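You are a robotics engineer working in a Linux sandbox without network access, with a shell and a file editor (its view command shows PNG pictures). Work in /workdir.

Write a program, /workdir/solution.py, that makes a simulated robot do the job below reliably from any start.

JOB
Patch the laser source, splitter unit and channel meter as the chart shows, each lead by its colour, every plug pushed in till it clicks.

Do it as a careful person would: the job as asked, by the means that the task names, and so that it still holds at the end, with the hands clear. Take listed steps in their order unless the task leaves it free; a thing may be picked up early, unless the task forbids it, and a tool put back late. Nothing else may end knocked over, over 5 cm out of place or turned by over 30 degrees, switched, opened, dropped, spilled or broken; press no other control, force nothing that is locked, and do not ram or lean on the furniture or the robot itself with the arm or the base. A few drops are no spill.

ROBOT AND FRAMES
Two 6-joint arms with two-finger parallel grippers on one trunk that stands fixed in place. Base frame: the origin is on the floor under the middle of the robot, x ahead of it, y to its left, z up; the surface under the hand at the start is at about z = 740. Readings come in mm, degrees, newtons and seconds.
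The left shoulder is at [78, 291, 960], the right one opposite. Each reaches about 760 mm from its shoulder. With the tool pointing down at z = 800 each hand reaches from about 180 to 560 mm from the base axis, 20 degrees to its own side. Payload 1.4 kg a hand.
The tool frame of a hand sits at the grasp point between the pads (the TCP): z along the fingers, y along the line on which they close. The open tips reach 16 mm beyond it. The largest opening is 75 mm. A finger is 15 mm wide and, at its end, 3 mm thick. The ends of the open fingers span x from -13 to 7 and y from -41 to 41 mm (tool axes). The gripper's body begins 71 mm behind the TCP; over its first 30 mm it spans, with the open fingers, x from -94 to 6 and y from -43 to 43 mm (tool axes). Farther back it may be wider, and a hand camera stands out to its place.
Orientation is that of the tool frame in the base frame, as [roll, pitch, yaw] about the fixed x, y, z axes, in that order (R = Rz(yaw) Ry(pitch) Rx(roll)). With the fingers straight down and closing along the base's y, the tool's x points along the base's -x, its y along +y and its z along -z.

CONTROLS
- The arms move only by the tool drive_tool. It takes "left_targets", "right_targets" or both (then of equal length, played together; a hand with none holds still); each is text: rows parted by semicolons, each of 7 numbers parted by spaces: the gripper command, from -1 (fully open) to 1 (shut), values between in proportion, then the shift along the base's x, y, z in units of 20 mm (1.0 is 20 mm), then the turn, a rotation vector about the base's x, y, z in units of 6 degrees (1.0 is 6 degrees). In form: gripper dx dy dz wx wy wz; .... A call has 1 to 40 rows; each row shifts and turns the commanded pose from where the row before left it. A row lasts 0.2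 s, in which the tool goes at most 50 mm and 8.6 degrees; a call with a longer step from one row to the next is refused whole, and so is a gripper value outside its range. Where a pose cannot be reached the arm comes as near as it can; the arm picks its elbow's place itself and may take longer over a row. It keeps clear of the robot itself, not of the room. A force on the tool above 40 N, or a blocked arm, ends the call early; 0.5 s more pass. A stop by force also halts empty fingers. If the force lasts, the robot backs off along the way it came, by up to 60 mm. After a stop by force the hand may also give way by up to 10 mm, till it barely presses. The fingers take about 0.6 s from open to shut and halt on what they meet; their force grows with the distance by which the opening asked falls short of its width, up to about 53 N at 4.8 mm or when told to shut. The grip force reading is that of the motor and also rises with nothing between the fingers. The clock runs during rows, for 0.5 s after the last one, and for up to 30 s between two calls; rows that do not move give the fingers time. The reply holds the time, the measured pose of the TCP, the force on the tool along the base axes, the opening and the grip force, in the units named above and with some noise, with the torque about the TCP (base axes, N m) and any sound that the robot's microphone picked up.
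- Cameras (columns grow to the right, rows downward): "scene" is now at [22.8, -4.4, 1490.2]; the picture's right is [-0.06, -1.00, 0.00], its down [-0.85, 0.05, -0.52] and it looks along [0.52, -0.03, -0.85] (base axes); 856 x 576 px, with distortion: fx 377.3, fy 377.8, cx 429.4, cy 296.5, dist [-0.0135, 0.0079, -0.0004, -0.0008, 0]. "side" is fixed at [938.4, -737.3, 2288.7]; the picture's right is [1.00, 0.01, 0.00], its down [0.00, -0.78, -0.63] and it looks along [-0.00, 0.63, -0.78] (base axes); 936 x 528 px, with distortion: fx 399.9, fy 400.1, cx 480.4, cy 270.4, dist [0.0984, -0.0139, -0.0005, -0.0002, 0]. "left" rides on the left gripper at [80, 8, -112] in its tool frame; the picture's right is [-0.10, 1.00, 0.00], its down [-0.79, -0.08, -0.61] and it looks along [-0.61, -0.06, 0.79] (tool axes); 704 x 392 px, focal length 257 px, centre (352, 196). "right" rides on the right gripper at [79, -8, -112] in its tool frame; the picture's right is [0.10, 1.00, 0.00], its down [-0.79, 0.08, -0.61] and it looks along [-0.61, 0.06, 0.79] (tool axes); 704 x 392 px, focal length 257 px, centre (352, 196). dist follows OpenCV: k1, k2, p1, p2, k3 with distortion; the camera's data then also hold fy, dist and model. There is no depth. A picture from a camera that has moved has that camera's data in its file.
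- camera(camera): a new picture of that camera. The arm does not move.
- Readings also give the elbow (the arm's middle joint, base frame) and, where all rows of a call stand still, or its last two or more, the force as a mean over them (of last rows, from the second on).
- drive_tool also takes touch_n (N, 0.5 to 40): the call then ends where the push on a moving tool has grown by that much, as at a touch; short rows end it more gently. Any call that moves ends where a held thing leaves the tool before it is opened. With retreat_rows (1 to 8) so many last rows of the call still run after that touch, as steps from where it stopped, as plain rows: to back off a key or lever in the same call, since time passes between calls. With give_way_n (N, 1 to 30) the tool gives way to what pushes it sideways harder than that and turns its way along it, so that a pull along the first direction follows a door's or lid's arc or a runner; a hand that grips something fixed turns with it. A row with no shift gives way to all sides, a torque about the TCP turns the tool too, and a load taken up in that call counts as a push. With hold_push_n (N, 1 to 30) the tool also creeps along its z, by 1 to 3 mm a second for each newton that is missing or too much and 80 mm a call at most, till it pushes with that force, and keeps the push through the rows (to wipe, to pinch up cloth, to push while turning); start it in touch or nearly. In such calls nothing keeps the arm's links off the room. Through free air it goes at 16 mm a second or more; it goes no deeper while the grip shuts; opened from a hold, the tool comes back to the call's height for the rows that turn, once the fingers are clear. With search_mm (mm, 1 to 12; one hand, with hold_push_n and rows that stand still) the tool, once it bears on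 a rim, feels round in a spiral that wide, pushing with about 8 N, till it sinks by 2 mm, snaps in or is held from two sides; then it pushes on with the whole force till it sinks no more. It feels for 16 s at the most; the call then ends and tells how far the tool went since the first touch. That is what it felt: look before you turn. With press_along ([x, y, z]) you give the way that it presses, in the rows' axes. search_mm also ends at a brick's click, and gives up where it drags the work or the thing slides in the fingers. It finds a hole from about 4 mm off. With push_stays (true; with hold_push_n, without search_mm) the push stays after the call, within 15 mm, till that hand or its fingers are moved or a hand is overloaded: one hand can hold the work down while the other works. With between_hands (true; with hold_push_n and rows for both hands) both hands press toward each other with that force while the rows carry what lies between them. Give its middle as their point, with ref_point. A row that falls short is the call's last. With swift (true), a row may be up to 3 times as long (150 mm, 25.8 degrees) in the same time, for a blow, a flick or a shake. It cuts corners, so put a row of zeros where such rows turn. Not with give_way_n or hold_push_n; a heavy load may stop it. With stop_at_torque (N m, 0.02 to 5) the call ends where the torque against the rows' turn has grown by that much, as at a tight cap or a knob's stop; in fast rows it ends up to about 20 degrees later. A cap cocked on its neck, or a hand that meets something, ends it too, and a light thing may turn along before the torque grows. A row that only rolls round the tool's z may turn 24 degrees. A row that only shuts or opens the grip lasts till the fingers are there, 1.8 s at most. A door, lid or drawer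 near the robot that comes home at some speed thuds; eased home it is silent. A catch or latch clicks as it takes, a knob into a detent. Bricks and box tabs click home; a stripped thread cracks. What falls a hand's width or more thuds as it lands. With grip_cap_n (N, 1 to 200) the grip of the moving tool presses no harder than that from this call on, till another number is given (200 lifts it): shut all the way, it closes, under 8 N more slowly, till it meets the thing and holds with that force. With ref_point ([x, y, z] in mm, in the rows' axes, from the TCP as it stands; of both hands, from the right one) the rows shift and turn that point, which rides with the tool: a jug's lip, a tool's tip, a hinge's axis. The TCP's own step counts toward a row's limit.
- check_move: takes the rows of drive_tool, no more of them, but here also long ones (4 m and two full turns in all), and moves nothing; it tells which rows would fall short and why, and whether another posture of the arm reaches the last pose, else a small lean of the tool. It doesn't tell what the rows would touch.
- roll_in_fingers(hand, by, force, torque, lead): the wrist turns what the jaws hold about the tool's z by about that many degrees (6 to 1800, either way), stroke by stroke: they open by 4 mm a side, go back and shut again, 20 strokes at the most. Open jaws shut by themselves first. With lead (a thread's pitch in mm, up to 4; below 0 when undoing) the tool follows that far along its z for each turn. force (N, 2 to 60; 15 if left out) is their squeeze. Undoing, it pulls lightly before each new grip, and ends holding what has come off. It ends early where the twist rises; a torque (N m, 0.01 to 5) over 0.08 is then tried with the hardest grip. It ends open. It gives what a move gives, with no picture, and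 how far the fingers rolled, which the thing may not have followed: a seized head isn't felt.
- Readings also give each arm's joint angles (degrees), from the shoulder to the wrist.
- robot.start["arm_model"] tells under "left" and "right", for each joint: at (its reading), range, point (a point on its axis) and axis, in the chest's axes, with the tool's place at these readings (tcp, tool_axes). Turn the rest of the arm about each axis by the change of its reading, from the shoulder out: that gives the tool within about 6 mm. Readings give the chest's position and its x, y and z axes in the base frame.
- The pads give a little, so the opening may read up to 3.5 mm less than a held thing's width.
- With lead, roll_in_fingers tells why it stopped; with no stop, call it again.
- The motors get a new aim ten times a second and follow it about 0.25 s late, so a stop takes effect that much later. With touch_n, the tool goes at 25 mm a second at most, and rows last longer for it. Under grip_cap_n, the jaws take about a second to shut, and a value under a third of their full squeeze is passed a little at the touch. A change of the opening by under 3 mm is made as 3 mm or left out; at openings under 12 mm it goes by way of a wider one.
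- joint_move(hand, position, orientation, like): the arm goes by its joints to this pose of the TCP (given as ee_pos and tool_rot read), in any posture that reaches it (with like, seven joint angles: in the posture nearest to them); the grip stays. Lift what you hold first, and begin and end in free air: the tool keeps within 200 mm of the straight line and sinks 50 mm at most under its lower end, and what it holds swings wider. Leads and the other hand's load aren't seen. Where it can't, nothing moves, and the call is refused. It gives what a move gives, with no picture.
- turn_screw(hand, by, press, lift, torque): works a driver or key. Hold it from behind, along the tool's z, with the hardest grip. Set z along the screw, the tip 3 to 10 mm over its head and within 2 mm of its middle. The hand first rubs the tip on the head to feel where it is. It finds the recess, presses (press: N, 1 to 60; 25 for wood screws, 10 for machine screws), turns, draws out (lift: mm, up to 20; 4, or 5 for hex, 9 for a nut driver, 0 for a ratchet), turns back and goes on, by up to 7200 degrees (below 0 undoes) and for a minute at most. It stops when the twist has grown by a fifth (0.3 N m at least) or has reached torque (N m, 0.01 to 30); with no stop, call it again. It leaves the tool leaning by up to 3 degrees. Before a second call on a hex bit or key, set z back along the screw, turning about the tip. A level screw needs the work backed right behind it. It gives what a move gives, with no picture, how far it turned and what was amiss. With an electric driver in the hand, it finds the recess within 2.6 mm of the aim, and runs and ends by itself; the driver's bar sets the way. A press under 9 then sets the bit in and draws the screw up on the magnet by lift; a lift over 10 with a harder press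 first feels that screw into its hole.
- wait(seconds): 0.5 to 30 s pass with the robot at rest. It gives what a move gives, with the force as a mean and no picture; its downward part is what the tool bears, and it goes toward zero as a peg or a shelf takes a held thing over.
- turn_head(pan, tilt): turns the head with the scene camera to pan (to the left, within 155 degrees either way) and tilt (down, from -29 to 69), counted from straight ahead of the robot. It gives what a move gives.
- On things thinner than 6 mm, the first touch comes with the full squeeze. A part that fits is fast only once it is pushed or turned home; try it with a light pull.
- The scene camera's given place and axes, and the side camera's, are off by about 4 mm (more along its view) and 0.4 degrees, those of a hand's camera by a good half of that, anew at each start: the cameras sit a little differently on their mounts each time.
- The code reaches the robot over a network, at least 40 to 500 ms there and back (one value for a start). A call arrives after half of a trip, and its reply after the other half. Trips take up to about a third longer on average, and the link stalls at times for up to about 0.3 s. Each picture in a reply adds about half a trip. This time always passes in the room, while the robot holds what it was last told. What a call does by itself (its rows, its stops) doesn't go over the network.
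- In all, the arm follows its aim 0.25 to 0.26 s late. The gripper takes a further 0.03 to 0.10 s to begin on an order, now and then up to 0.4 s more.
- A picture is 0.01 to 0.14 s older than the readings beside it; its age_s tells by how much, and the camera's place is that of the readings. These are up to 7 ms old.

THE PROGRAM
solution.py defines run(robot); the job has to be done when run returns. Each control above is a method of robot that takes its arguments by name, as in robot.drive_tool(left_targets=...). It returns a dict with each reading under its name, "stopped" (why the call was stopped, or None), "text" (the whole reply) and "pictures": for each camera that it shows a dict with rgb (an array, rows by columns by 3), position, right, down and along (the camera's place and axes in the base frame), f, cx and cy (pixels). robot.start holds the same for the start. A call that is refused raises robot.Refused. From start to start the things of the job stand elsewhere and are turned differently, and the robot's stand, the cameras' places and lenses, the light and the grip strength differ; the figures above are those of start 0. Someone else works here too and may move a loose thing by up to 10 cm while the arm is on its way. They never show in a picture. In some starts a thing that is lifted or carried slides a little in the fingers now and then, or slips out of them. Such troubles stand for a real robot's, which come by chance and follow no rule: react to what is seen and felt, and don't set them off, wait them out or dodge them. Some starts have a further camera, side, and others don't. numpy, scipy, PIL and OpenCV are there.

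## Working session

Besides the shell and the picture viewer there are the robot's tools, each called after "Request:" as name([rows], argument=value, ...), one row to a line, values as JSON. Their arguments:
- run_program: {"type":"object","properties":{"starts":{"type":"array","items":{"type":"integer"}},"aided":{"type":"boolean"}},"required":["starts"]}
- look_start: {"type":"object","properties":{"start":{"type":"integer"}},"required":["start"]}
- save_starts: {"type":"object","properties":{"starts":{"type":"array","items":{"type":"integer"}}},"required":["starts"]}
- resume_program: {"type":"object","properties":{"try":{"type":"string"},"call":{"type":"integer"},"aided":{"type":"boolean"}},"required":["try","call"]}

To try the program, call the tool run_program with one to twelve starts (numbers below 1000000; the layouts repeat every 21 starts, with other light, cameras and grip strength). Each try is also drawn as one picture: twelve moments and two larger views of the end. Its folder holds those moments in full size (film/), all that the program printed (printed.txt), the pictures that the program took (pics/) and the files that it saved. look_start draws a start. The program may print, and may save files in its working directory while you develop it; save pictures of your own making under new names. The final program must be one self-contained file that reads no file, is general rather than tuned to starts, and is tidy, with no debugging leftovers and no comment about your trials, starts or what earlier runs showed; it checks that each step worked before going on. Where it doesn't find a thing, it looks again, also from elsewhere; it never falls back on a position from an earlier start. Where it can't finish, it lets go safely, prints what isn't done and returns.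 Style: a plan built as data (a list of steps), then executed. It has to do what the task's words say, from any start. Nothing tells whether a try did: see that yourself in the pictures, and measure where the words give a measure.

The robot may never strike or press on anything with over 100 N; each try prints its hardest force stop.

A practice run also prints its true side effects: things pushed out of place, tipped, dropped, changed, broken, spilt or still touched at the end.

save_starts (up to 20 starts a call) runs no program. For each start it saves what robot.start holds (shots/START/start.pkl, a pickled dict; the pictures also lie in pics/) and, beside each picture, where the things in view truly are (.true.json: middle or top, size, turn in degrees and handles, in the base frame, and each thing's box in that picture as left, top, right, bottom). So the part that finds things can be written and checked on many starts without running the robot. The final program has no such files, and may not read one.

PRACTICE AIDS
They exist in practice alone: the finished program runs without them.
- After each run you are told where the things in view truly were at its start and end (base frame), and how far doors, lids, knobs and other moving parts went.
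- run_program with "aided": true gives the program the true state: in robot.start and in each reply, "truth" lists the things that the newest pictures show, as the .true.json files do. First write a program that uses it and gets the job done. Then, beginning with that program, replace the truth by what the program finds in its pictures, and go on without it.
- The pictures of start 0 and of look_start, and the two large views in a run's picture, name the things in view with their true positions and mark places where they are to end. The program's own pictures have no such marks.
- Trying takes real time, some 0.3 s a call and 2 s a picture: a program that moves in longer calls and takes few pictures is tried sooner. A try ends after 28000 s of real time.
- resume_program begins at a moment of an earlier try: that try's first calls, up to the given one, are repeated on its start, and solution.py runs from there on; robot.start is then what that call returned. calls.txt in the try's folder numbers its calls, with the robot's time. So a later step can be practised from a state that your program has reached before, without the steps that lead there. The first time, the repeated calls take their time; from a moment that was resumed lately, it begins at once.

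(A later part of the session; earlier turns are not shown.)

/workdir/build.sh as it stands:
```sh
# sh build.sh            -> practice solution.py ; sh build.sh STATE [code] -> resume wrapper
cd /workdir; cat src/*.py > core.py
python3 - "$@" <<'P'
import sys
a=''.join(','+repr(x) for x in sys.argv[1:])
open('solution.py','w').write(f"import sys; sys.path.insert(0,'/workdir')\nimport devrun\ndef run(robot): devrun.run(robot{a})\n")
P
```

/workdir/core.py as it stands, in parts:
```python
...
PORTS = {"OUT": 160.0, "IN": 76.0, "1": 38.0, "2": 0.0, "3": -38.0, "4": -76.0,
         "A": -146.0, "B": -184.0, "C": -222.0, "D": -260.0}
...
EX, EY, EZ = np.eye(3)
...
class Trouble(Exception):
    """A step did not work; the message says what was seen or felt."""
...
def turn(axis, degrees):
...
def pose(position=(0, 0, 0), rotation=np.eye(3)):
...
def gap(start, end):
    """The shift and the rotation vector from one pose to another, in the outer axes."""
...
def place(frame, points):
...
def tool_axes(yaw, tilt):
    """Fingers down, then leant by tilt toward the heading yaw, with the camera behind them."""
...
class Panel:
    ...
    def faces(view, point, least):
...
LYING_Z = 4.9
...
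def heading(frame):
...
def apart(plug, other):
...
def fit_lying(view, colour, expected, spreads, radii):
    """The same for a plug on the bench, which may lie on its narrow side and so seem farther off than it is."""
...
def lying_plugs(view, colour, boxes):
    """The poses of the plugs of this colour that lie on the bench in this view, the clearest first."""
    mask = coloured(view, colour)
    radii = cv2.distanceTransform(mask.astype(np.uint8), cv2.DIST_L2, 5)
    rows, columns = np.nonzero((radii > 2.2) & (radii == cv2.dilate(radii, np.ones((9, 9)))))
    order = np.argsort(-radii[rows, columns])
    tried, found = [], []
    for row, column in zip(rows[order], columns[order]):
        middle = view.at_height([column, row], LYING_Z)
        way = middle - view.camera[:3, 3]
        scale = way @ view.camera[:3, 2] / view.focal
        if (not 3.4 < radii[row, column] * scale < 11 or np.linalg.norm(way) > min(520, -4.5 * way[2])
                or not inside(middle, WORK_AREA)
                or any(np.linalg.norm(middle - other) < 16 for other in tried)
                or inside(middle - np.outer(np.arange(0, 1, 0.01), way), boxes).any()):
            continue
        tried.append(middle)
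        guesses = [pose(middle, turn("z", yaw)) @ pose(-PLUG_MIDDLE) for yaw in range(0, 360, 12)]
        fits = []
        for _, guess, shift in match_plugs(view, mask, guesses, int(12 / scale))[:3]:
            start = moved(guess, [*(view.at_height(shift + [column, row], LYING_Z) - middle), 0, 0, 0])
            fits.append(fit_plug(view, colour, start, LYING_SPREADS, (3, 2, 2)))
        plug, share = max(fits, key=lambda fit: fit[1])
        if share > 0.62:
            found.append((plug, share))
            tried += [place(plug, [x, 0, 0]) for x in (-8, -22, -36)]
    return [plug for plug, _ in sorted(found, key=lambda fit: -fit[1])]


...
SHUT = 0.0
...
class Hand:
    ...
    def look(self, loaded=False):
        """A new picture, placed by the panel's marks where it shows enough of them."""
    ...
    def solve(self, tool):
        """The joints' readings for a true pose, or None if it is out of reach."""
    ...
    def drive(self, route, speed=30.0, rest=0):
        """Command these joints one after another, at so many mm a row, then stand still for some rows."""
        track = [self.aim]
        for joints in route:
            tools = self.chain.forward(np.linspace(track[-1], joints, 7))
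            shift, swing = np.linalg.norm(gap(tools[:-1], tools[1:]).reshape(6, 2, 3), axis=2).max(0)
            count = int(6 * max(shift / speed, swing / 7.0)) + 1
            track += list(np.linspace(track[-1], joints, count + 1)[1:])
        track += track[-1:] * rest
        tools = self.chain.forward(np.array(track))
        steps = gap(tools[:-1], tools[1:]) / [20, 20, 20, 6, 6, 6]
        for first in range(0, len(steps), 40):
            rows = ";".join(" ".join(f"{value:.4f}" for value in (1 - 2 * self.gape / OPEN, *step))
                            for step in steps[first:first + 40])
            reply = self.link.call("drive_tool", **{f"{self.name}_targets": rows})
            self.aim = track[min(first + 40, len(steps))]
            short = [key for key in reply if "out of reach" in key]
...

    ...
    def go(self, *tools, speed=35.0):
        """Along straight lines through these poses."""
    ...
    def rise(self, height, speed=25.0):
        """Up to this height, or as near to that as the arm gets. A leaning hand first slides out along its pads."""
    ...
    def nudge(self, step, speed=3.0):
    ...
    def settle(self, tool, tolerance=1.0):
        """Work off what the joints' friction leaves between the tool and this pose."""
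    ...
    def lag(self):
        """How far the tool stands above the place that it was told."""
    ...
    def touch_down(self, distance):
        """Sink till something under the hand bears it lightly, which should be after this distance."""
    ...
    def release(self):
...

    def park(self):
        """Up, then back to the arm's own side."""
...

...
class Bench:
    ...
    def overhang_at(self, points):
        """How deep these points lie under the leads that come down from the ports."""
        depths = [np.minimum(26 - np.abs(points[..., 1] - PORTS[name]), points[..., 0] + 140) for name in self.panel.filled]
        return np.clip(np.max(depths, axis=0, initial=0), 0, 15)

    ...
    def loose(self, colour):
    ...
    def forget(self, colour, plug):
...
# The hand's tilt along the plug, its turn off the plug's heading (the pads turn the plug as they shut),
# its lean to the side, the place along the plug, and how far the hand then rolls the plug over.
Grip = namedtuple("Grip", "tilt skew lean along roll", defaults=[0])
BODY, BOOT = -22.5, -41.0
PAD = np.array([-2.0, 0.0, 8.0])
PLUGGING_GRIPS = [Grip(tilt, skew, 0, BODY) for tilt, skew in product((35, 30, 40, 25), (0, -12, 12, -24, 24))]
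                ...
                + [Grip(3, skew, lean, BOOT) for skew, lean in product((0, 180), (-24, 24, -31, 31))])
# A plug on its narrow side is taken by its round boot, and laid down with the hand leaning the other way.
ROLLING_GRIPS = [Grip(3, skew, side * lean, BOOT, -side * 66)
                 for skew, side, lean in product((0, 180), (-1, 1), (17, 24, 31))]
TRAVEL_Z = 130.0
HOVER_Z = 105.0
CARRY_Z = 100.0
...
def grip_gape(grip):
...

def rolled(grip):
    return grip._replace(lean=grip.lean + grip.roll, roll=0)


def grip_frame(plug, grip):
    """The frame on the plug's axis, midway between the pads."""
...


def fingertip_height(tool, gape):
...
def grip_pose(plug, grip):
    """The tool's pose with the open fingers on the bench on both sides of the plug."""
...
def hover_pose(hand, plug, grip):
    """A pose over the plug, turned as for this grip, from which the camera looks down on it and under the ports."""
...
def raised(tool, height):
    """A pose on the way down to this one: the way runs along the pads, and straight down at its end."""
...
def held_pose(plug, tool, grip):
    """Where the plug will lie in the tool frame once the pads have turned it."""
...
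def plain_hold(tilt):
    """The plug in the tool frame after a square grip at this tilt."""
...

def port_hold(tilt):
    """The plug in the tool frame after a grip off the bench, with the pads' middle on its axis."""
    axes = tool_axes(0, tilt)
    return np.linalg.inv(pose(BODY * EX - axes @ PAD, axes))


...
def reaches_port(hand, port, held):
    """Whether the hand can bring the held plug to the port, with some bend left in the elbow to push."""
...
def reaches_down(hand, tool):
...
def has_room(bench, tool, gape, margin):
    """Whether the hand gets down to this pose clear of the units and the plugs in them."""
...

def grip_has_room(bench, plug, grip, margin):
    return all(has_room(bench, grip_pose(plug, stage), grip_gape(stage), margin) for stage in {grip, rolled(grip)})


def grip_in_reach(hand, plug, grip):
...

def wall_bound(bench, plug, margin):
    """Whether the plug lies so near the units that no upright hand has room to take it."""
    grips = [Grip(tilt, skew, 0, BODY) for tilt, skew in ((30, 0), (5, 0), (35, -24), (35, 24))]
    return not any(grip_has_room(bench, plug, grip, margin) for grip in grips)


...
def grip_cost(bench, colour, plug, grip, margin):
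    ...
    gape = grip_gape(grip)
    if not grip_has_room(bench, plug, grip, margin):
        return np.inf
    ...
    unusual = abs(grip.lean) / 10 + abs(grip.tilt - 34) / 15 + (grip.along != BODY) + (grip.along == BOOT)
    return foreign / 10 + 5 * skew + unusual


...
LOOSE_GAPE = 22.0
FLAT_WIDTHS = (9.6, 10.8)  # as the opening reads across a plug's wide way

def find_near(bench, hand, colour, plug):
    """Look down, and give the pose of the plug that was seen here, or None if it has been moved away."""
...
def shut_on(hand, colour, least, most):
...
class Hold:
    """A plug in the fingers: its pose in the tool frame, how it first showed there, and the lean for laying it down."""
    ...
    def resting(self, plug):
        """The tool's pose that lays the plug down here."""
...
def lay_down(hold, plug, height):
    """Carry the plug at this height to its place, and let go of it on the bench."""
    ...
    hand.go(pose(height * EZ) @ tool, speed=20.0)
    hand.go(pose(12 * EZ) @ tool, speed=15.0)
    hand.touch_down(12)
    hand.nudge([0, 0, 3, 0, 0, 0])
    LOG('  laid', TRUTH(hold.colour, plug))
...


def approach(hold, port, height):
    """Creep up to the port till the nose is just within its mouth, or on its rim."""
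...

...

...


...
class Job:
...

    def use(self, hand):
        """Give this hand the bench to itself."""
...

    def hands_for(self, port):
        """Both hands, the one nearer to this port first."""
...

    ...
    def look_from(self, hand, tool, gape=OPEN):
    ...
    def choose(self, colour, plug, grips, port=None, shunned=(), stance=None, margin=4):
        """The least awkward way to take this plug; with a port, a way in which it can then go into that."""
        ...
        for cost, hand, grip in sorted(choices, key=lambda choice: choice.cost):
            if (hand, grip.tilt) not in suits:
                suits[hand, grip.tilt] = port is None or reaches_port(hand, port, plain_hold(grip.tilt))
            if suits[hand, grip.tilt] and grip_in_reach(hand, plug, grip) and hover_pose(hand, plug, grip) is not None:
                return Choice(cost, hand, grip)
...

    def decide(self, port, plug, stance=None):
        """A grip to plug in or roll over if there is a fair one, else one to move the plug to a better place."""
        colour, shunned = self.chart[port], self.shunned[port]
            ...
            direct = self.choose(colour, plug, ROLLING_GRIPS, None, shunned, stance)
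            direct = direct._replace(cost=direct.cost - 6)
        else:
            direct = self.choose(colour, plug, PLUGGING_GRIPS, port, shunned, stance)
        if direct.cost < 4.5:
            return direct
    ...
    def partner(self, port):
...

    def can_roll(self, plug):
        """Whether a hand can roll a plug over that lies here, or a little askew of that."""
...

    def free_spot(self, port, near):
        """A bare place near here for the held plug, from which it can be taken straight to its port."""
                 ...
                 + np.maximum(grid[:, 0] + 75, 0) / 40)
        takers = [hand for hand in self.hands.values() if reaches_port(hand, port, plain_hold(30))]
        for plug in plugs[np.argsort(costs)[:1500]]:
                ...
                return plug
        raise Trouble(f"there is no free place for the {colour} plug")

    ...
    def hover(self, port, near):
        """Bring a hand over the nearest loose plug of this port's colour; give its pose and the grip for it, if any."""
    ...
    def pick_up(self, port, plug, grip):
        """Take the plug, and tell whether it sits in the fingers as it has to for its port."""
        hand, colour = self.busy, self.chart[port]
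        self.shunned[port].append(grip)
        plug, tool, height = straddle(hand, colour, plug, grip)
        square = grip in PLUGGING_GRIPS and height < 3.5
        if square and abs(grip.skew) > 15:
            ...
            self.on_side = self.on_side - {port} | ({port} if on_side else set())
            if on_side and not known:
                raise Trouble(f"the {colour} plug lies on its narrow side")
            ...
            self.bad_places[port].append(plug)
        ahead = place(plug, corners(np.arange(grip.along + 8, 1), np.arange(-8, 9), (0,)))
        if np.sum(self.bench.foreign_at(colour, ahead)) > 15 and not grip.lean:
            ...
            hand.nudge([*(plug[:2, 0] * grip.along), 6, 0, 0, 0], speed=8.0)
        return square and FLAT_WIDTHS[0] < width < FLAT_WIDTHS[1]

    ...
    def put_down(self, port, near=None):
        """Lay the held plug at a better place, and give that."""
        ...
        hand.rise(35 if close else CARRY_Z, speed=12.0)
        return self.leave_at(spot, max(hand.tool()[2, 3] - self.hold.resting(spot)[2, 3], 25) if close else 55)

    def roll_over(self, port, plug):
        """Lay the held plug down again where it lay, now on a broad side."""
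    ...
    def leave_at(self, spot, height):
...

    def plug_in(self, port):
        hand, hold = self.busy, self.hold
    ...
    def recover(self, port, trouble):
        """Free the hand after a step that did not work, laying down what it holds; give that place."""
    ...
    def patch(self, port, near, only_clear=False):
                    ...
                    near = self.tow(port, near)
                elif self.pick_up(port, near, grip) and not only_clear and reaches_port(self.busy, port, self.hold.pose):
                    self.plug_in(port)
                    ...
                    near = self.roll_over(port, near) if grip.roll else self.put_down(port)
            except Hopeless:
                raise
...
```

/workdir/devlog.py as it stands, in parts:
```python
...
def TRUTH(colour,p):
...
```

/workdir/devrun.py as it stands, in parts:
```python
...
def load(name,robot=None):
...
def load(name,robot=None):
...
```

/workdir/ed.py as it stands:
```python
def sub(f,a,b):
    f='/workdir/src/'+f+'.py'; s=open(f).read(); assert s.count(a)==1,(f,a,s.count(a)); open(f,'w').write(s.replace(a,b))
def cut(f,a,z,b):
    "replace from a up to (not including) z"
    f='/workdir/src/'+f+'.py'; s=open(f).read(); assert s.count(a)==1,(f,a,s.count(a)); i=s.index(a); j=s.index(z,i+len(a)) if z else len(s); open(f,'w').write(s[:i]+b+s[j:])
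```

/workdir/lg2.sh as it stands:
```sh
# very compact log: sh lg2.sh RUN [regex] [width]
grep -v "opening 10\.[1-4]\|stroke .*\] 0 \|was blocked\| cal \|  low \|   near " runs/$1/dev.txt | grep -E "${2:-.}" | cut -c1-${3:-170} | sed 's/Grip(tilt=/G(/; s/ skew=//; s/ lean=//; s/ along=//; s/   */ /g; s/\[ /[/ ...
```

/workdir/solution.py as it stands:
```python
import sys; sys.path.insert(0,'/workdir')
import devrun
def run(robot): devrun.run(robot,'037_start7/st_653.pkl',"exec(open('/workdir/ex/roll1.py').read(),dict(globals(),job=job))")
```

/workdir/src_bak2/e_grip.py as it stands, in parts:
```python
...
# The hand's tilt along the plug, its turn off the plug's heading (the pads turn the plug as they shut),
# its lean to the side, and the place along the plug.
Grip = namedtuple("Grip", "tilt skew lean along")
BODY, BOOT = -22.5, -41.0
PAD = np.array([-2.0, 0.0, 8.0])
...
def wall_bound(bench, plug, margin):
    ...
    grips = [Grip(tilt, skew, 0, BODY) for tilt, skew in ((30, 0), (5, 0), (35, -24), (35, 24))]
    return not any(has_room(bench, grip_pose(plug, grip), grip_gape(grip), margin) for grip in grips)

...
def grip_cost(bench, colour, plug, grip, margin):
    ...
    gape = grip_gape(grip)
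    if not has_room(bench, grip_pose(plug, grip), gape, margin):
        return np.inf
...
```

View /workdir/v/a.png

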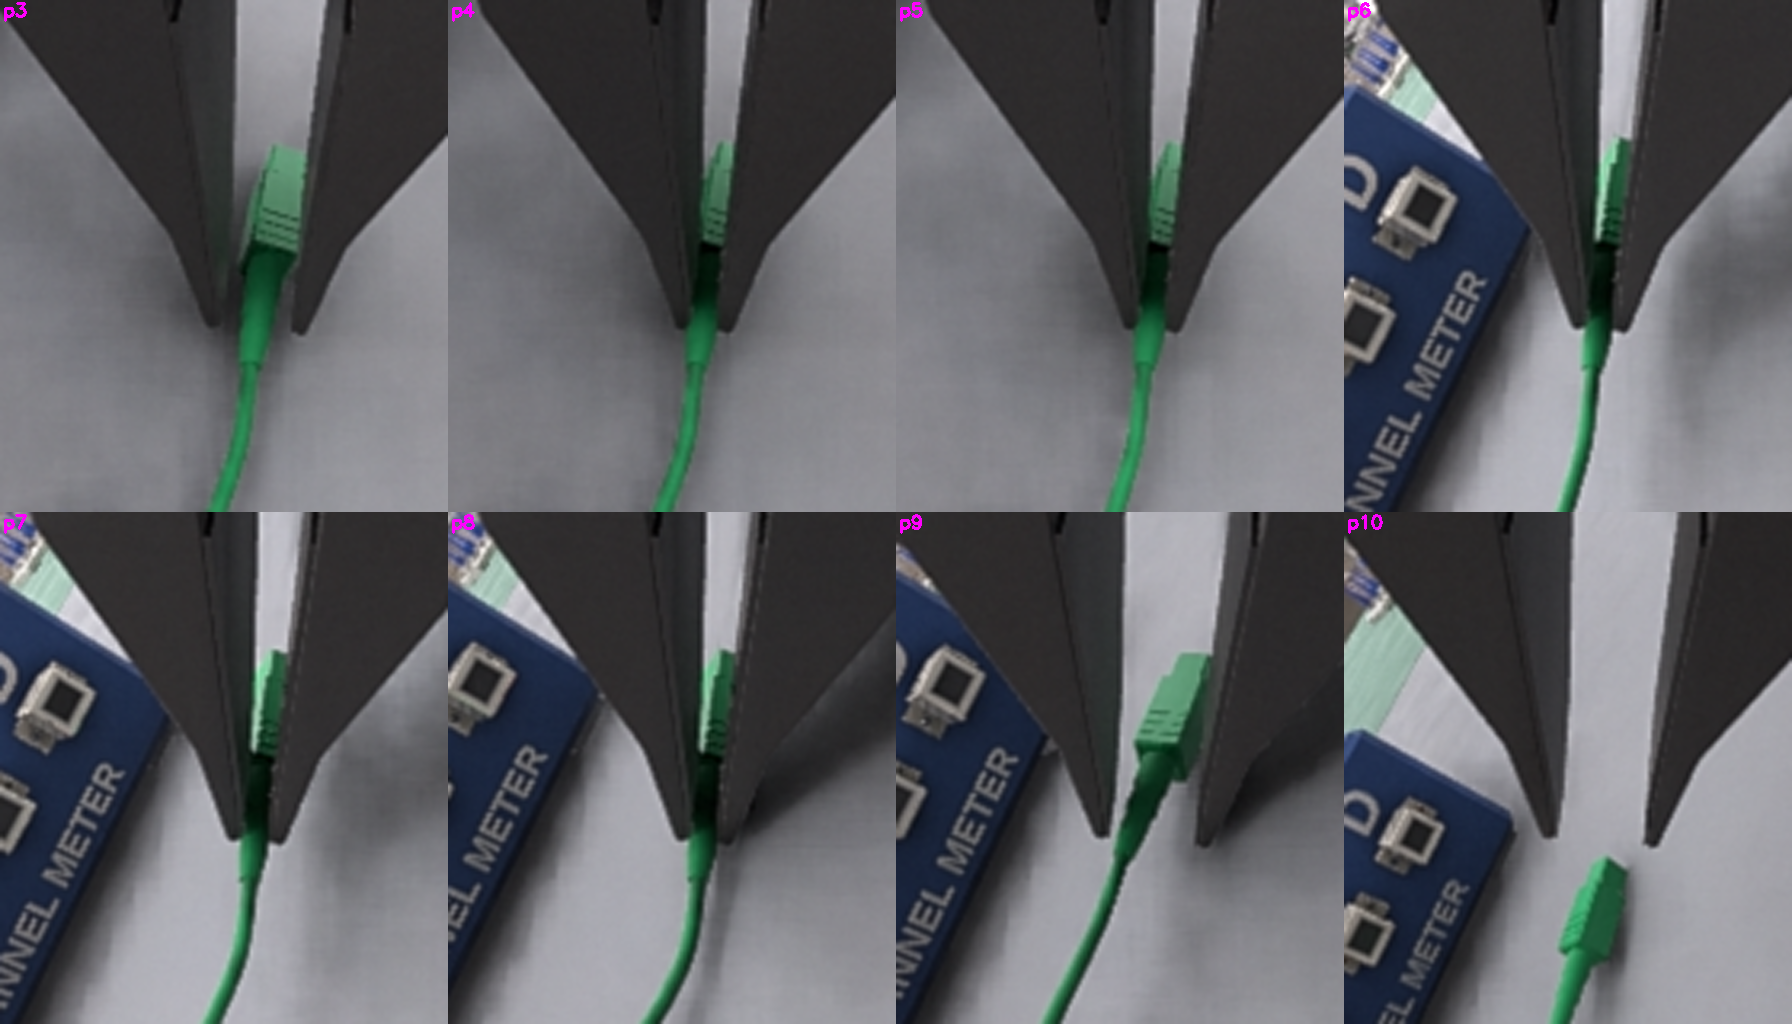

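```bash
cd /workdir && grep -c "opening 9\.[0-3]" runs/0[23]*/dev.txt; cat > /tmp/e3.py <<'E'
from ed import *
sub('e_grip','''ROLLING_GRIPS = [Grip(3, skew, side * lean, BOOT, -side * 66)
                 for skew, side, lean in product((0, 180), (-1, 1), (17, 24, 31))]''','''ROLLING_GRIPS = [Grip(3, skew, side * first, BOOT, -side * (first + last)) for skew, side, (first, last)
                 in product((0, 180), (-1, 1), ((17, 50), (24, 43), (31, 36), (24, 52), (31, 45), (31, 53)))]''')
sub('e_grip','''    return foreign / 10 + 5 * skew + unusual''','''    return foreign / 10 + 5 * skew + unusual - abs(grip.roll) / 6''')
sub('g_job','direct = direct._replace(cost=direct.cost - 6)\n','direct = direct._replace(cost=direct.cost + 6)\n')
sub('c_hand','''            count = int(6 * max(shift / speed, swing / 7.0)) + 1''','''            count = int(max(6 * shift / speed, 6 * swing / 7.0, np.abs(joints - track[-1]).max() / 8.0)) + 1''')
sub('f_work','''    hand.go(pose(12 * EZ) @ tool, speed=15.0)
''','''    hand.go(pose(12 * EZ) @ tool, speed=15.0)
    hand.settle(pose(12 * EZ) @ tool, 3.0)
''')
E
python3 /tmp/e3.py; cat > ex/roll2.py <<'E'
port='C'; near=min(job.bench.loose('blue'),key=lambda p:p[1,3])
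LOG(job.busy.chain.low,job.busy.chain.high)
for i in range(7):
    job.on_side.add(port)
    try:
        near,grip=job.hover(port,near)
        try: job.pick_up(port,near,grip)
        finally: job.on_side.add(port)
        near=job.roll_over(port,near) if grip.roll else job.put_down(port)
    except Trouble as t:
        s=job.recover(port,t)
job.hover(port,near)
E
sh build.sh 032_start7/st_45.pkl "exec(open('/workdir/ex/roll2.py').read(),dict(globals(),job=job))"
```

```text
runs/020_start0/dev.txt:0
runs/021_start0/dev.txt:0
runs/022_start0/dev.txt:0
runs/023_start0/dev.txt:0
runs/024_start0/dev.txt:0
runs/025_start0/dev.txt:0
runs/026_start0/dev.txt:0
runs/027_start0/dev.txt:0
runs/028_start0/dev.txt:1
runs/028_start1/dev.txt:0
runs/030_start0/dev.txt:4
runs/030_start4/dev.txt:0
runs/031_start0/dev.txt:0
runs/031_start10/dev.txt:0
runs/032_start10/dev.txt:9
runs/032_start7/dev.txt:7
runs/033_start7/dev.txt:0
runs/034_start7/dev.txt:0
runs/035_start7/dev.txt:0
runs/036_start7/dev.txt:2
runs/037_start7/dev.txt:6
runs/038_start7/dev.txt:0
```

Request:
resume_program(try="032_start7", call=45, aided=true)

```text
start 7: the program crashed; ended at 73 s after 11 calls; force stops 0; side effects: ps blue lead b is still touched; picture: runs/039_start7/film.png
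truly, at the start (base frame, mm): red test lead middle [283.0, 41.0, 742.0]; red test plug middle [286.0, 269.0, 745.0], turned -1.0 degrees; red test plug middle [280.0, -188.0, 745.0], turned 179.0 degrees; yellow test lead middle [404.0, 95.0, 743.0]; yellow test plug middle [456.0, 316.0, 745.0], turned -11.0 degrees; yellow test plug middle [348.0, -126.0, 745.0], turned 169.0 degrees; blue test lead middle [352.0, 144.0, 743.0]; blue test plug middle [311.0, 368.0, 745.0], turned 11.0 degrees; blue test plug middle [395.0, -79.0, 745.0], turned -172.0 degrees; green test lead middle [434.0, 133.0, 742.0]; green test plug middle [389.0, 357.0, 745.0], turned 11.0 degrees; green test plug middle [476.0, -91.0, 745.0], turned -171.0 degrees; orange test lead middle [496.0, -67.0, 742.0]; orange test plug middle [511.0, 161.0, 745.0], turned -4.0 degrees; orange test plug middle [481.0, -295.0, 745.0], turned 176.0 degrees; splice deck middle [360.0, -690.0, 746.0], turned -93.0 degrees
truly, at the end (base frame, mm): red test lead middle [283.0, 41.0, 742.0]; red test plug middle [286.0, 269.0, 745.0], turned -1.0 degrees; red test plug middle [280.0, -188.0, 745.0], turned 179.0 degrees; yellow test lead middle [404.0, 95.0, 743.0]; yellow test plug middle [456.0, 316.0, 745.0], turned -11.0 degrees; yellow test plug middle [348.0, -126.0, 745.0], turned 169.0 degrees; blue test lead middle [353.0, 144.0, 743.0]; blue test plug middle [311.0, 368.0, 745.0], turned 11.0 degrees; blue test plug middle [396.0, -79.0, 745.0], turned -172.0 degrees; green test lead middle [434.0, 133.0, 742.0]; green test plug middle [389.0, 357.0, 745.0], turned 11.0 degrees; green test plug middle [476.0, -91.0, 745.0], turned -171.0 degrees; orange test lead middle [496.0, -67.0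, 742.0]; orange test plug middle [481.0, -295.0, 745.0], turned 176.0 degrees; splice deck middle [360.0, -690.0, 746.0], turned -93.0 degrees
Traceback (most recent call last):
  File "solution.py", line 3, in run
    def run(robot): devrun.run(robot,'032_start7/st_45.pkl',"exec(open('/workdir/ex/roll2.py').read(),dict(globals(),job=job))")
                    ~~~~~~~~~~^^^^^^^^^^^^^^^^^^^^^^^^^^^^^^^^^^^^^^^^^^^^^^^^^^^^^^^^^^^^^^^^^^^^^^^^^^^^^^^^^^^^^^^^^^^^^^^^^^
  File "/workdir/devrun.py", line 29, in run
    job=load('/workdir/runs/'+state,robot); exec(code,dict(globals(),job=job))
                                            ~~~~^^^^^^^^^^^^^^^^^^^^^^^^^^^^^^
  File "<string>", line 1, in <module>
  File "<string>", line 9, in <module>
  File "/workdir/devrun.py", line 22, in g
    return f(self,*a,**k)
  File "/workdir/core.py", line 1817, in put_down
    spot = self.free_spot(port, here if near is None else near)
  File "/workdir/core.py", line 1713, in free_spot
    + self.bench.overhang_at(along) @ [0.2, 0.5, 0.3, 0.3, 0.3])
      ~~~~~~~~~~~~~~~~~~~~~~~~~~~~~~^~~~~~~~~~~~~~~~~~~~~~~~~~~
TypeError: unsupported operand type(s) for @: 'numpy.float64' and 'list'
```

```bash
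cd /workdir && sh lg2.sh 039_start7 . 200
```

```text
[45 p 0 58] [-148. -88. 2. -88. 2. -118.] [173. 118. 175. 88. 178. 118.]
[47 p 1 62] fetch blue C [-106.55 -180.66 5.07] -82 left G(35,0,0,-22.5, roll=0) 0.1 T(395 -79 745 y-82 t90 z740-750)
[55 p 3 71] touch share 1.0 miss [0.67 0.81 0.37] [-106.85 -178.54 5.98] True T(395 -79 745 y-82 t90 z740-750)
[56 p 3 73] home 0 missing ['OUT', 'IN', '1', '2', '3', '4', 'A', 'B', 'C', 'D'] cpu 1.54
```

```bash
cd /workdir && cat > /tmp/e4.py <<'E'
from ed import *
sub('d_bench','''        depths = [np.minimum(26 - np.abs(points[..., 1] - PORTS[name]), points[..., 0] + 140) for name in self.panel.filled]
        return np.clip(np.max(depths, axis=0, initial=0), 0, 15)''','''        aside = np.abs(points[..., 1:2] - [PORTS[name] for name in self.panel.filled]).min(-1, initial=100)
        return np.clip(np.minimum(26 - aside, points[..., 0] + 140), 0, 15)''')
E
python3 /tmp/e4.py; sh build.sh 032_start7/st_45.pkl "exec(open('/workdir/ex/roll2.py').read(),dict(globals(),job=job))"
```

```text
(no output)
```

Request:
resume_program(try="032_start7", call=45, aided=true)

```text
start 7: the program ran to its end; ended at 253 s after 148 calls; force stops 0; side effects: none; picture: runs/040_start7/film.png
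truly, at the start (base frame, mm): red test lead middle [283.0, 41.0, 742.0]; red test plug middle [286.0, 269.0, 745.0], turned -1.0 degrees; red test plug middle [280.0, -188.0, 745.0], turned 179.0 degrees; yellow test lead middle [404.0, 95.0, 743.0]; yellow test plug middle [456.0, 316.0, 745.0], turned -11.0 degrees; yellow test plug middle [348.0, -126.0, 745.0], turned 169.0 degrees; blue test lead middle [352.0, 144.0, 743.0]; blue test plug middle [311.0, 368.0, 745.0], turned 11.0 degrees; blue test plug middle [395.0, -79.0, 745.0], turned -172.0 degrees; green test lead middle [434.0, 133.0, 742.0]; green test plug middle [389.0, 357.0, 745.0], turned 11.0 degrees; green test plug middle [476.0, -91.0, 745.0], turned -171.0 degrees; orange test lead middle [496.0, -67.0, 742.0]; orange test plug middle [511.0, 161.0, 745.0], turned -4.0 degrees; orange test plug middle [481.0, -295.0, 745.0], turned 176.0 degrees; splice deck middle [360.0, -690.0, 746.0], turned -93.0 degrees
truly, at the end (base frame, mm): red test lead middle [283.0, 41.0, 742.0]; red test plug middle [286.0, 269.0, 745.0], turned -1.0 degrees; red test plug middle [280.0, -188.0, 745.0], turned 179.0 degrees; yellow test lead middle [404.0, 95.0, 743.0]; yellow test plug middle [456.0, 316.0, 745.0], turned -11.0 degrees; yellow test plug middle [348.0, -126.0, 745.0], turned 169.0 degrees; blue test lead middle [283.0, 156.0, 742.0]; blue test plug middle [311.0, 364.0, 745.0], turned 5.0 degrees; blue test plug middle [334.0, -19.0, 745.0], turned -129.0 degrees; green test lead middle [434.0, 133.0, 742.0]; green test plug middle [389.0, 357.0, 745.0], turned 11.0 degrees; green test plug middle [476.0, -91.0, 745.0], turned -171.0 degrees; orange test lead middle [496.0, -67.0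, 742.0]; orange test plug middle [511.0, 161.0, 745.0], turned -4.0 degrees; orange test plug middle [481.0, -295.0, 745.0], turned 176.0 degrees; splice deck middle [360.0, -690.0, 746.0], turned -93.0 degrees
port C: the grip on the blue plug is 0.0 mm wide
port C: the grip on the blue plug is 0.0 mm wide
```

```bash
cd /workdir && sh lg2.sh 040_start7 . 200
```

```text
[45 p 0 58] [-148. -88. 2. -88. 2. -118.] [173. 118. 175. 88. 178. 118.]
[47 p 1 62] fetch blue C [-109.56 -181.59 4.97] -82 left G(35,0,0,-22.5, roll=0) 0.1 T(395 -79 745 y-82 t90 z740-750)
[55 p 3 71] touch share 0.99 miss [-0.73 -1.71 0.45] [-106.67 -179.4 5.69] True T(395 -79 745 y-82 t90 z740-750)
[56 p 3 73] move to [-169.47 -162.63 4.9] -36.19 0.0
[62 p 3 86] laid T(316 -73 745 y-36 t90 z740-750)
[67 p 4 93] fetch blue C [-168.23 -165.52 4.93] -43 left G(3,0,24,-41.0, roll=-76) -0.2 T(318 -72 745 y-43 t89 z740-751)
[81 p 6 106] touch share 0.77 miss [-0.54 0.58 -0.24] [-168.24 -165.69 4.5] True T(318 -72 745 y-43 t89 z740-751)
[82 p 6 108] opening 4.9
[87 p 6 116] laid T(317 -71 747 y-36 t88 z740-755)
[92 p 7 124] fetch blue C [-177.87 -171.86 5.09] -51 left G(3,0,31,-41.0, roll=-84) -0.8 T(311 -76 745 y-51 t90 z740-750)
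[103 p 9 135] touch share 0.79 miss [0.52 0.59 2.36] [-177.28 -172.29 4.15] True T(311 -76 745 y-51 t90 z740-750)
[104 p 9 138] opening 0.0
[104 p 9 138] TROUBLE C the grip on the blue plug is 0.0 mm wide
[109 p 10 145] fetch blue C [-175.82 -171.21 5.06] -52 left G(35,-12,0,-22.5, roll=0) 1.1 T(314 -75 745 y-52 t89 z740-751)
[118 p 12 156] touch share 0.99 miss [1.11 -0.39 0.13] [-175.77 -170.63 5.15] True T(314 -75 745 y-52 t89 z740-751)
[119 p 12 158] move to [-161.07 -136.52 4.9] -44.07 0.0
[126 p 12 166] laid T(324 -46 745 y-45 t89 z740-751)
[131 p 13 173] fetch blue C [-162.68 -140.46 5.02] -43 left G(3,0,31,-41.0, roll=-84) -0.8 T(323 -47 745 y-43 t89 z740-751)
[144 p 15 186] touch share 0.76 miss [1.35 0.76 -0.48] [-162.27 -140.92 3.93] True T(323 -47 745 y-43 t89 z740-751)
[145 p 15 188] opening 5.0
[151 p 15 198] laid T(323 -48 747 y-28 t89 z740-753)
[156 p 16 206] fetch blue C [-169.64 -147.84 4.99] -40 left G(3,0,31,-41.0, roll=-84) -0.8 T(316 -55 745 y-40 t89 z740-751)
[166 p 18 216] touch share 0.8 miss [1. 0.66 2.31] [-168.93 -148.33 4.22] True T(316 -55 745 y-40 t89 z740-751)
[167 p 18 219] opening 0.0
[167 p 18 219] TROUBLE C the grip on the blue plug is 0.0 mm wide
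[172 p 19 226] fetch blue C [-162.46 -142.08 4.89] -37 left G(35,-12,0,-22.5, roll=0) 1.1 T(322 -51 745 y-37 t89 z740-751)
[180 p 21 236] touch share 1.0 miss [1.26 -0.25 -0.14] [-162.78 -141.27 4.93] True T(322 -51 745 y-37 t89 z740-751)
[181 p 21 238] move to [-152.16 -109.56 4.9] -48.86 0.0
[188 p 21 246] laid T(335 -16 745 y-49 t89 z740-750)
[193 p 22 253] fetch blue C [-151.39 -111.12 4.92] -39 left G(3,0,31,-41.0, roll=-84) -0.8 T(334 -19 745 y-39 t89 z740-751)
[193 p 22 253] home 0 missing ['OUT', 'IN', '1', '2', '3', '4', 'A', 'B', 'C', 'D'] cpu 12.33
```

```bash
cd /workdir
cat > ex/roll3.py <<'E'
port='C'; colour='blue'; near=min(job.bench.loose('blue'),key=lambda p:p[1,3])
near,grip=job.hover(port,near); job.pick_up(port,near,grip); job.leave_at(pose((-110,-150,4.9),turn('z',-40)),25)
hand=job.busy
for skew,tilt,side,off,drag in ((0,3,1,1.5,18),(0,3,-1,1.5,18),(0,3,1,1.5,18),(0,3,-1,1.5,18),(90,3,1,-3,20),(90,3,-1,-3,20),(90,15,1,0,20),(90,15,-1,0,20)):
    near=min(job.bench.loose(colour),key=lambda p:apart(p,near))
    job.look_from(hand,hover_pose(hand,near,Grip(20,0,0,BODY)),45)
    plug=find_near(job.bench,hand,colour,near)
    LOG('before',skew,tilt,side,plug[:3,3],heading(plug),TRUTH(colour,plug))
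    def tool_for(plug):
        frame=pose(place(plug,[-20,0,0])*[1,1,0],turn('z',heading(plug)))
        axes=tool_axes(skew,tilt)
        t=frame@pose(side*off*EY-axes@[-2.5,0,16],axes)
        t[2,3]+=10.5-fingertip_height(t,0)
        return t
    hand.gape=20
    hand.go(raised(tool_for(plug),25),speed=20.0)
    plug,share=fit_lying(hand.look(),colour,plug,(2.5,5,1,3,3,8),(14,8,3,2))
    hand.gape=SHUT
    hand.settle(raised(tool_for(plug),10),1.0)
    hand.touch_down(10)
    v=hand.look(); LOG(' down',share,plug[:3,:3].T@gap(tool_for(plug),v.tool)[:3],hand.lag(),TRUTH(colour,plug))
    hand.nudge([*(plug[:2,1]*side*drag),0,0,0,0],speed=3.0)
    v=hand.look(); LOG(' dragged',plug[:3,:3].T@gap(tool_for(plug),v.tool)[:3],hand.lag(),TRUTH(colour,plug))
    hand.gape=1
    hand.rise(70,speed=15.0)
job.look_from(hand,hover_pose(hand,near,Grip(20,0,0,BODY)),45)
plug=find_near(job.bench,hand,colour,near); LOG('after',plug[:3,3],heading(plug),TRUTH(colour,plug))
E
sh build.sh 032_start7/st_45.pkl "exec(open('/workdir/ex/roll3.py').read(),dict(globals(),job=job))"
```

```text
(no output)
```

Request:
resume_program(try="032_start7", call=45, aided=true)

```text
start 7: the program ran to its end; ended at 227 s after 134 calls; force stops 0; side effects: none; picture: runs/041_start7/film.png
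truly, at the start (base frame, mm): red test lead middle [283.0, 41.0, 742.0]; red test plug middle [286.0, 269.0, 745.0], turned -1.0 degrees; red test plug middle [280.0, -188.0, 745.0], turned 179.0 degrees; yellow test lead middle [404.0, 95.0, 743.0]; yellow test plug middle [456.0, 316.0, 745.0], turned -11.0 degrees; yellow test plug middle [348.0, -126.0, 745.0], turned 169.0 degrees; blue test lead middle [352.0, 144.0, 743.0]; blue test plug middle [311.0, 368.0, 745.0], turned 11.0 degrees; blue test plug middle [395.0, -79.0, 745.0], turned -172.0 degrees; green test lead middle [434.0, 133.0, 742.0]; green test plug middle [389.0, 357.0, 745.0], turned 11.0 degrees; green test plug middle [476.0, -91.0, 745.0], turned -171.0 degrees; orange test lead middle [496.0, -67.0, 742.0]; orange test plug middle [511.0, 161.0, 745.0], turned -4.0 degrees; orange test plug middle [481.0, -295.0, 745.0], turned 176.0 degrees; splice deck middle [360.0, -690.0, 746.0], turned -93.0 degrees
truly, at the end (base frame, mm): red test lead middle [283.0, 41.0, 742.0]; red test plug middle [286.0, 269.0, 745.0], turned -1.0 degrees; red test plug middle [280.0, -188.0, 745.0], turned 179.0 degrees; yellow test lead middle [404.0, 95.0, 743.0]; yellow test plug middle [457.0, 316.0, 745.0], turned -11.0 degrees; yellow test plug middle [348.0, -126.0, 745.0], turned 169.0 degrees; blue test lead middle [333.0, 148.0, 742.0]; blue test plug middle [310.0, 368.0, 745.0], turned 10.0 degrees; blue test plug middle [380.0, -58.0, 745.0], turned -141.0 degrees; green test lead middle [434.0, 133.0, 742.0]; green test plug middle [389.0, 357.0, 745.0], turned 11.0 degrees; green test plug middle [476.0, -91.0, 745.0], turned -171.0 degrees; orange test lead middle [496.0, -67.0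, 742.0]; orange test plug middle [511.0, 161.0, 745.0], turned -4.0 degrees; orange test plug middle [481.0, -295.0, 745.0], turned 176.0 degrees
```

```bash
cd /workdir && sh lg2.sh $(ls runs | tail -1) . 200
```

```text
[48 p 1 66] fetch blue C [-106.23 -180.8 4.64] -81 right G(35,12,0,-22.5, roll=0) 1.1 T(395 -79 745 y-82 t90 z740-750)
[56 p 3 74] touch share 1.0 miss [0.19 0.15 0.26] [-106.55 -181.95 4.62] True T(395 -79 745 y-82 t90 z740-750)
[62 p 3 83] laid T(376 -57 745 y-40 t89 z740-751)
[67 p 4 89] before 0 3 1 [-109.87 -151.58 4.78] -42.83 T(376 -58 745 y-43 t89 z740-751)
[75 p 6 97] down 0.99 [-0.09 0.46 -1.08] 5.93 T(376 -58 745 y-43 t90 z740-750)
[77 p 7 99] dragged [0.53 14.13 -6.16] 1.36 T(381 -53 747 y-43 t90 z740-755)
[81 p 8 104] before 0 3 -1 [-109.98 -151.83 4.9] -43.32 T(376 -59 745 y-43 t89 z740-751)
[88 p 10 110] down 0.96 [0.47 -0.76 -0.92] 5.74 T(376 -59 745 y-43 t90 z740-750)
[90 p 11 113] dragged [-0.23 -14.62 -4.42] 3.34 T(373 -62 747 y-46 t90 z740-755)
[94 p 12 117] before 0 3 1 [-110.31 -153.66 4.77] -45.47 T(377 -60 745 y-45 t89 z740-751)
[101 p 14 125] down 1.0 [0.76 -1.18 -0.82] 5.84 T(377 -60 745 y-45 t90 z740-750)
[103 p 15 127] dragged [-0.2 10.03 0.27] 7.66 T(379 -57 747 y-46 t90 z740-754)
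[107 p 16 131] before 0 3 -1 [-110.51 -153.83 4.93] -46.53 T(377 -59 745 y-46 t89 z740-751)
[115 p 18 139] down 0.97 [0.75 1.07 -0.1] 3.18 T(377 -59 745 y-46 t89 z740-751)
[117 p 19 142] dragged [-1.52 -16.21 -3.11] 0.28 T(375 -62 747 y-47 t90 z740-753)
[121 p 20 146] before 90 3 1 [-111.66 -155.89 4.82] -47.46 T(376 -61 745 y-48 t89 z740-751)
[129 p 22 156] down 0.99 [-1.24 0.71 -1.02] 2.58 T(376 -61 745 y-48 t89 z740-751)
[131 p 23 159] dragged [-3.02 13.53 -1.07] 3.21 T(379 -59 745 y-48 t90 z740-750)
[135 p 24 166] before 90 3 -1 [-109.15 -153.98 4.79] -48.71 T(379 -59 745 y-49 t89 z740-751)
[143 p 26 176] down 0.99 [-1.07 -0.98 -1.02] 7.33 T(379 -59 745 y-49 t90 z740-750)
[145 p 27 179] dragged [-1.17 -5.04 -0.91] 6.29 T(378 -59 746 y-49 t90 z740-751)
[149 p 28 186] before 90 15 1 [-109.43 -154.26 4.86] -49.31 T(379 -59 745 y-49 t89 z740-751)
[158 p 30 197] down 0.99 [-0.98 3.14 -1.03] 5.91 T(379 -59 745 y-49 t90 z740-750)
[160 p 31 200] dragged [-1.04 4.67 -1.49] 6.71 T(379 -59 745 y-49 t90 z740-750)
[164 p 32 206] before 90 15 -1 [-108.35 -153.83 4.8] -50.62 T(380 -58 745 y-51 t89 z740-750)
[173 p 34 218] down 0.97 [-0.67 0.61 -1.89] 4.69 T(380 -58 745 y-51 t90 z740-750)
[175 p 35 220] dragged [-1.55 -20.16 -9.15] -1.86 T(380 -59 746 y-51 t90 z740-752)
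[179 p 36 227] after [-108.4 -153.97 4.81] -50.56 T(380 -58 745 y-51 t89 z740-750)
[179 p 36 227] home 0 missing ['OUT', 'IN', '1', '2', '3', '4', 'A', 'B', 'C', 'D'] cpu 6.85
```

```bash
cd /workdir
cat > /tmp/e5.py <<'E'
from ed import *
sub('e_grip','''# its lean to the side, the place along the plug, and how far the hand then rolls the plug over.
Grip = namedtuple("Grip", "tilt skew lean along roll", defaults=[0])
BODY, BOOT = -22.5, -41.0''','''# its lean to the side, and the place along the plug.
Grip = namedtuple("Grip", "tilt skew lean along")
FRONT, BODY, BOOT = -9.0, -22.5, -41.0''')
cut('e_grip','# A plug on its narrow side is taken by its round boot','TRAVEL_Z','''# A plug on its narrow side is taken by its front, which leaves room for the other hand behind.
GIVING_GRIPS = [Grip(3, skew, 0, FRONT) for skew in (0, -12, 12)]
''')
cut('e_grip','def rolled(grip):','def grip_frame','')
cut('e_grip','def grip_has_room(','def wall_bound(','')
sub('e_grip','any(grip_has_room(bench, plug, grip, margin) for grip in grips)','any(has_room(bench, grip_pose(plug, grip), grip_gape(grip), margin) for grip in grips)')
sub('e_grip','    if not grip_has_room(bench, plug, grip, margin):','    if not has_room(bench, grip_pose(plug, grip), gape, margin):')
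sub('e_grip',' + unusual - abs(grip.roll) / 6',' + unusual')
sub('e_grip','''def port_hold(tilt):
    """The plug in the tool frame after a grip off the bench, with the pads' middle on its axis."""
    axes = tool_axes(0, tilt)
    return np.linalg.inv(pose(BODY * EX - axes @ PAD, axes))''','''def port_hold(tilt, along=BODY):
    """The plug in the tool frame after a grip off the bench, with the pads' middle on its axis."""
    axes = tool_axes(0, tilt)
    return np.linalg.inv(pose(along * EX - axes @ PAD, axes))''')
sub('g_job','''            if (hand, grip.tilt) not in suits:
                suits[hand, grip.tilt] = port is None or reaches_port(hand, port, plain_hold(grip.tilt))
            if suits[hand, grip.tilt] and grip_in_reach(hand, plug, grip) and hover_pose(hand, plug, grip) is not None:''','''            plugger, tilt = (self.other(hand), TAKING_TILT) if grip in GIVING_GRIPS else (hand, grip.tilt)
            if (plugger, tilt) not in suits:
                suits[plugger, tilt] = port is None or reaches_port(plugger, port, plain_hold(tilt))
            if (suits[plugger, tilt] and reaches_down(hand, grip_pose(plug, grip))
                    and hover_pose(hand, plug, grip) is not None):''')
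cut('g_job','        """A grip to plug in or roll over','        if direct.cost < 4.5:','''        """A grip to plug in or hand over if there is a fair one, else one to move the plug to a better place."""
        colour, shunned = self.chart[port], self.shunned[port]
        direct = self.choose(colour, plug, GIVING_GRIPS if port in self.on_side else PLUGGING_GRIPS, port, shunned, stance)
        direct = direct._replace(cost=direct.cost - 3 * (port in self.on_side))
''')
cut('g_job','    def use(self, hand):','    def hands_for','''    def other(self, hand):
        return next(other for other in self.hands.values() if other is not hand)

    def use(self, hand):
        """Give this hand the bench to itself."""
        if self.busy is not hand:
            self.other(hand).park()
        self.busy = hand
        return hand

''')
cut('g_job','    def can_roll(','    def free_spot','')
cut('g_job','        takers = [hand for hand','        raise Trouble(f"there is no free','''        pluggers = [hand for hand in self.hands.values() if reaches_port(hand, port, plain_hold(30))]
        needs = [(pluggers, Grip(30, 0, 0, BODY))]
        if port in self.on_side:
            needs.append(([self.other(hand) for hand in pluggers], GIVING_GRIPS[0]))

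        def can_take(plug, hands, grip):
            tools = [grip_pose(plug, grip._replace(skew=skew)) for skew in (-9, 9)]
            return (all(has_room(self.bench, tool, 20, 8) for tool in tools)
                    and any(all(reaches_down(hand, tool) for tool in tools) for hand in hands))

        for plug in plugs[np.argsort(costs)[:1500]]:
            tool = hold.resting(plug)
            if (has_room(self.bench, tool, 20, 8) and reaches_down(hold.hand, tool)
                    and all(can_take(plug, *need) for need in needs)):
                return plug
''')
cut('g_job','        """Take the plug, and tell whether','        hand, colour = self.busy','''        """Take the plug, and tell whether it sits squarely in the fingers."""
''')
sub('g_job','square = grip in PLUGGING_GRIPS and height < 3.5','square = grip in PLUGGING_GRIPS + GIVING_GRIPS and height < 3.5')
cut('g_job','            if on_side and not known:','        ahead = place(plug, corners','''            if on_side != known and grip in PLUGGING_GRIPS + GIVING_GRIPS:
                raise Trouble(f"the {colour} plug lies on its {'narrow' if on_side else 'broad'} side")
        self.hold = Hold(hand, colour, held_pose(plug, tool, grip), grip.lean * np.sign(np.cos(np.radians(grip.skew))))
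        self.bench.forget(colour, plug)
        self.bad_places[port].append(plug)
''')
sub('g_job','return square and FLAT_WIDTHS[0] < width < FLAT_WIDTHS[1]','return square and width < FLAT_WIDTHS[1] and (width < FLAT_WIDTHS[0]) == (grip in GIVING_GRIPS)')
cut('g_job','        return self.leave_at(spot, max(','    def plug_in(','''        lay_down(self.hold, spot, max(hand.tool()[2, 3] - self.hold.resting(spot)[2, 3], 25) if close else 55)
        self.bench.sighted[self.hold.colour].insert(0, spot)
        self.hold = None
        hand.rise(70, speed=15.0)
        return spot

    def hand_over(self, port):
        """Pass the held plug to the other hand, whose pads meet it on its other two faces."""
        giver, taker = self.busy, self.other(self.busy)
        giver.rise(CARRY_Z, speed=15.0)
        held = offer(self.hold, taker, (PORTS[port] + PORTS[self.partner(port)]) / 2)
        try:
            self.hold, self.busy = take_over(self.hold, taker, held), taker
        finally:
            self.other(self.busy).back_off()
            self.other(self.busy).park()

''')
cut('g_job','''                elif self.pick_up(port, near, grip) and not only_clear''','            except Hopeless:','''                    continue
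                ready = self.pick_up(port, near, grip) and not only_clear
                if ready and grip in GIVING_GRIPS:
                    self.hand_over(port)
                if ready and reaches_port(self.busy, port, self.hold.pose):
                    self.plug_in(port)
                else:
                    near = self.put_down(port)
''')
sub('f_work','''FLAT_WIDTHS = (9.6, 10.8)''','''TAKING_TILT = 30
FLAT_WIDTHS = (9.6, 10.8)''')
sub('f_work','def approach(hold, port, height):','''def offer(hold, taker, y):
    """Hold the plug out near this y for the other hand; give the pose that it is to have in that one."""
    giver = hold.hand
    held = port_hold(TAKING_TILT, (np.linalg.inv(hold.pose) @ [*PAD, 1])[0] - 20.5)
    for aside, x, lean in product((0, -40, 40, -80, 80, -130, 130, -180, 180), (-70, -100, -130), (45, 35, 55)):
        giving, taking = (pose((x, y + aside, 105), turn("x", giver.side * angle)) for angle in (-lean, 90 - lean))
        ways = [(hand, plug @ pose(height * EZ) @ np.linalg.inv(seat)) for height in (-10, 80)
                for hand, plug, seat in ((giver, giving, hold.pose), (taker, taking, held))]
        if all(hand.solve(tool) is not None for hand, tool in ways):
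            giver.go(giving @ np.linalg.inv(hold.pose), speed=20.0)
            LOG('  offer', x, y + aside, lean)
            return held
    raise Trouble("the hands find no place to meet")


def take_over(hold, taker, held):
    """Grip the offered plug behind the giver's fingers and square to them."""
    giver = hold.hand
    quarter = hold.pose @ pose(rotation=turn("x", giver.side * 90))
    plug = giver.look().tool @ quarter

    def tool_at(back, height):
        return plug @ pose((-back, 0, height)) @ np.linalg.inv(held)

    taker.gape = LOOSE_GAPE
    taker.go(tool_at(8, 80))
    taker.go(tool_at(8, 25), speed=15.0)
    for back, height in ((6, 12), (5, 0), (0, 0)):
        v = taker.look()
        taker.settle(tool_at(back, height), 1.2)
        LOG('  taking', v.placed, plug[:3, :3].T @ gap(tool_at(back, height), taker.tool())[:3], TRUTH(hold.colour, plug))
    shut_on(taker, hold.colour, *FLAT_WIDTHS)
    plug = np.linalg.inv(taker.look(loaded=True).tool) @ giver.look(loaded=True).tool @ quarter
    LOG('  taken', gap(held, plug))
    return Hold(taker, hold.colour, pose(plug[:3, 3] * [1, 0, 1], held[:3, :3]))


def approach(hold, port, height):''')
sub('c_hand','''    def park(self):''','''    def back_off(self):
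        """Let go, and draw back along the fingers."""
        self.release()
        self.nudge([*(-45 * self.tool()[:3, 2]), 0, 0, 0], speed=10.0)

    def park(self):''')
E
python3 /tmp/e5.py && grep -n "roll\|leave_at" src/*.py; sh build.sh 037_start7/st_653.pkl "job.execute([('patch','D',job.bench.sighted['green'][0]),('press','D')])"; cat > t_meet.py <<'E'
from off import *
import devrun,time
core.LOG=core.TRUTH=lambda *a:None
for st in sys.argv[1:]:
  job=devrun.load('runs/'+st); print(st,job.panel_guess)
  for h in job.hands.values(): print(h.name,[p for p in PORTS if reaches_port(h,p,plain_hold(30))])
  plug=pose(LYING_Z*EZ); g=GIVING_GRIPS[0]
  for giver in job.hands.values():
    giver.go=lambda t,speed: None
    for y in (118,-92,-73,-150,-130):
      core.LOG=lambda *a:print(giver.name,y,*a)
      try: offer(Hold(giver,'red',held_pose(plug,grip_pose(plug,g),g)),job.other(giver),y)
      except Trouble as t: print(giver.name,y,t)
E
ls runs/032_start10/*.pkl | head -3; python3 t_meet.py 037_start7/st_653.pkl $(cd runs; ls 032_start10/st_4?.pkl | head -1)
```

```text
src/bb_plug.py:65:        for first, second in zip(hull, np.roll(hull, -1)):
src/c_hand.py:134:        roll = wrapped(swing + self.side * np.degrees(np.arctan2(-tool[0, 1], tool[1, 1])))
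src/c_hand.py:135:        guess = np.clip([swing, 30, 100, 45, 90, roll], self.chain.low, self.chain.high)
runs/032_start10/st_1004.pkl
runs/032_start10/st_1016.pkl
runs/032_start10/st_1025.pkl
037_start7/st_653.pkl [519.89  72.9  739.3 ]
left ['OUT', 'IN', '1', '2', '3', '4', 'A']
right ['3', '4', 'A', 'B', 'C', 'D']
left 118   offer -70 118 45
left -92   offer -70 -92 45
left -73   offer -70 -73 45
left -150   offer -70 -150 45
left -130   offer -70 -130 45
right 118   offer -70 118 45
right -92   offer -70 -92 45
right -73   offer -70 -73 45
right -150   offer -70 -150 45
right -130   offer -70 -130 45
032_start10/st_43.pkl [460.43  74.75 738.4 ]
left ['OUT', 'IN', '1', '2', '3', '4', 'A', 'B']
right ['1', '2', '3', '4', 'A', 'B', 'C', 'D']
left 118   offer -70 118 45
left -92   offer -70 -92 45
left -73   offer -70 -73 45
left -150   offer -70 -150 45
left -130   offer -70 -130 45
right 118   offer -70 118 45
right -92   offer -70 -92 45
right -73   offer -70 -73 45
right -150   offer -70 -150 45
right -130   offer -70 -130 45
```

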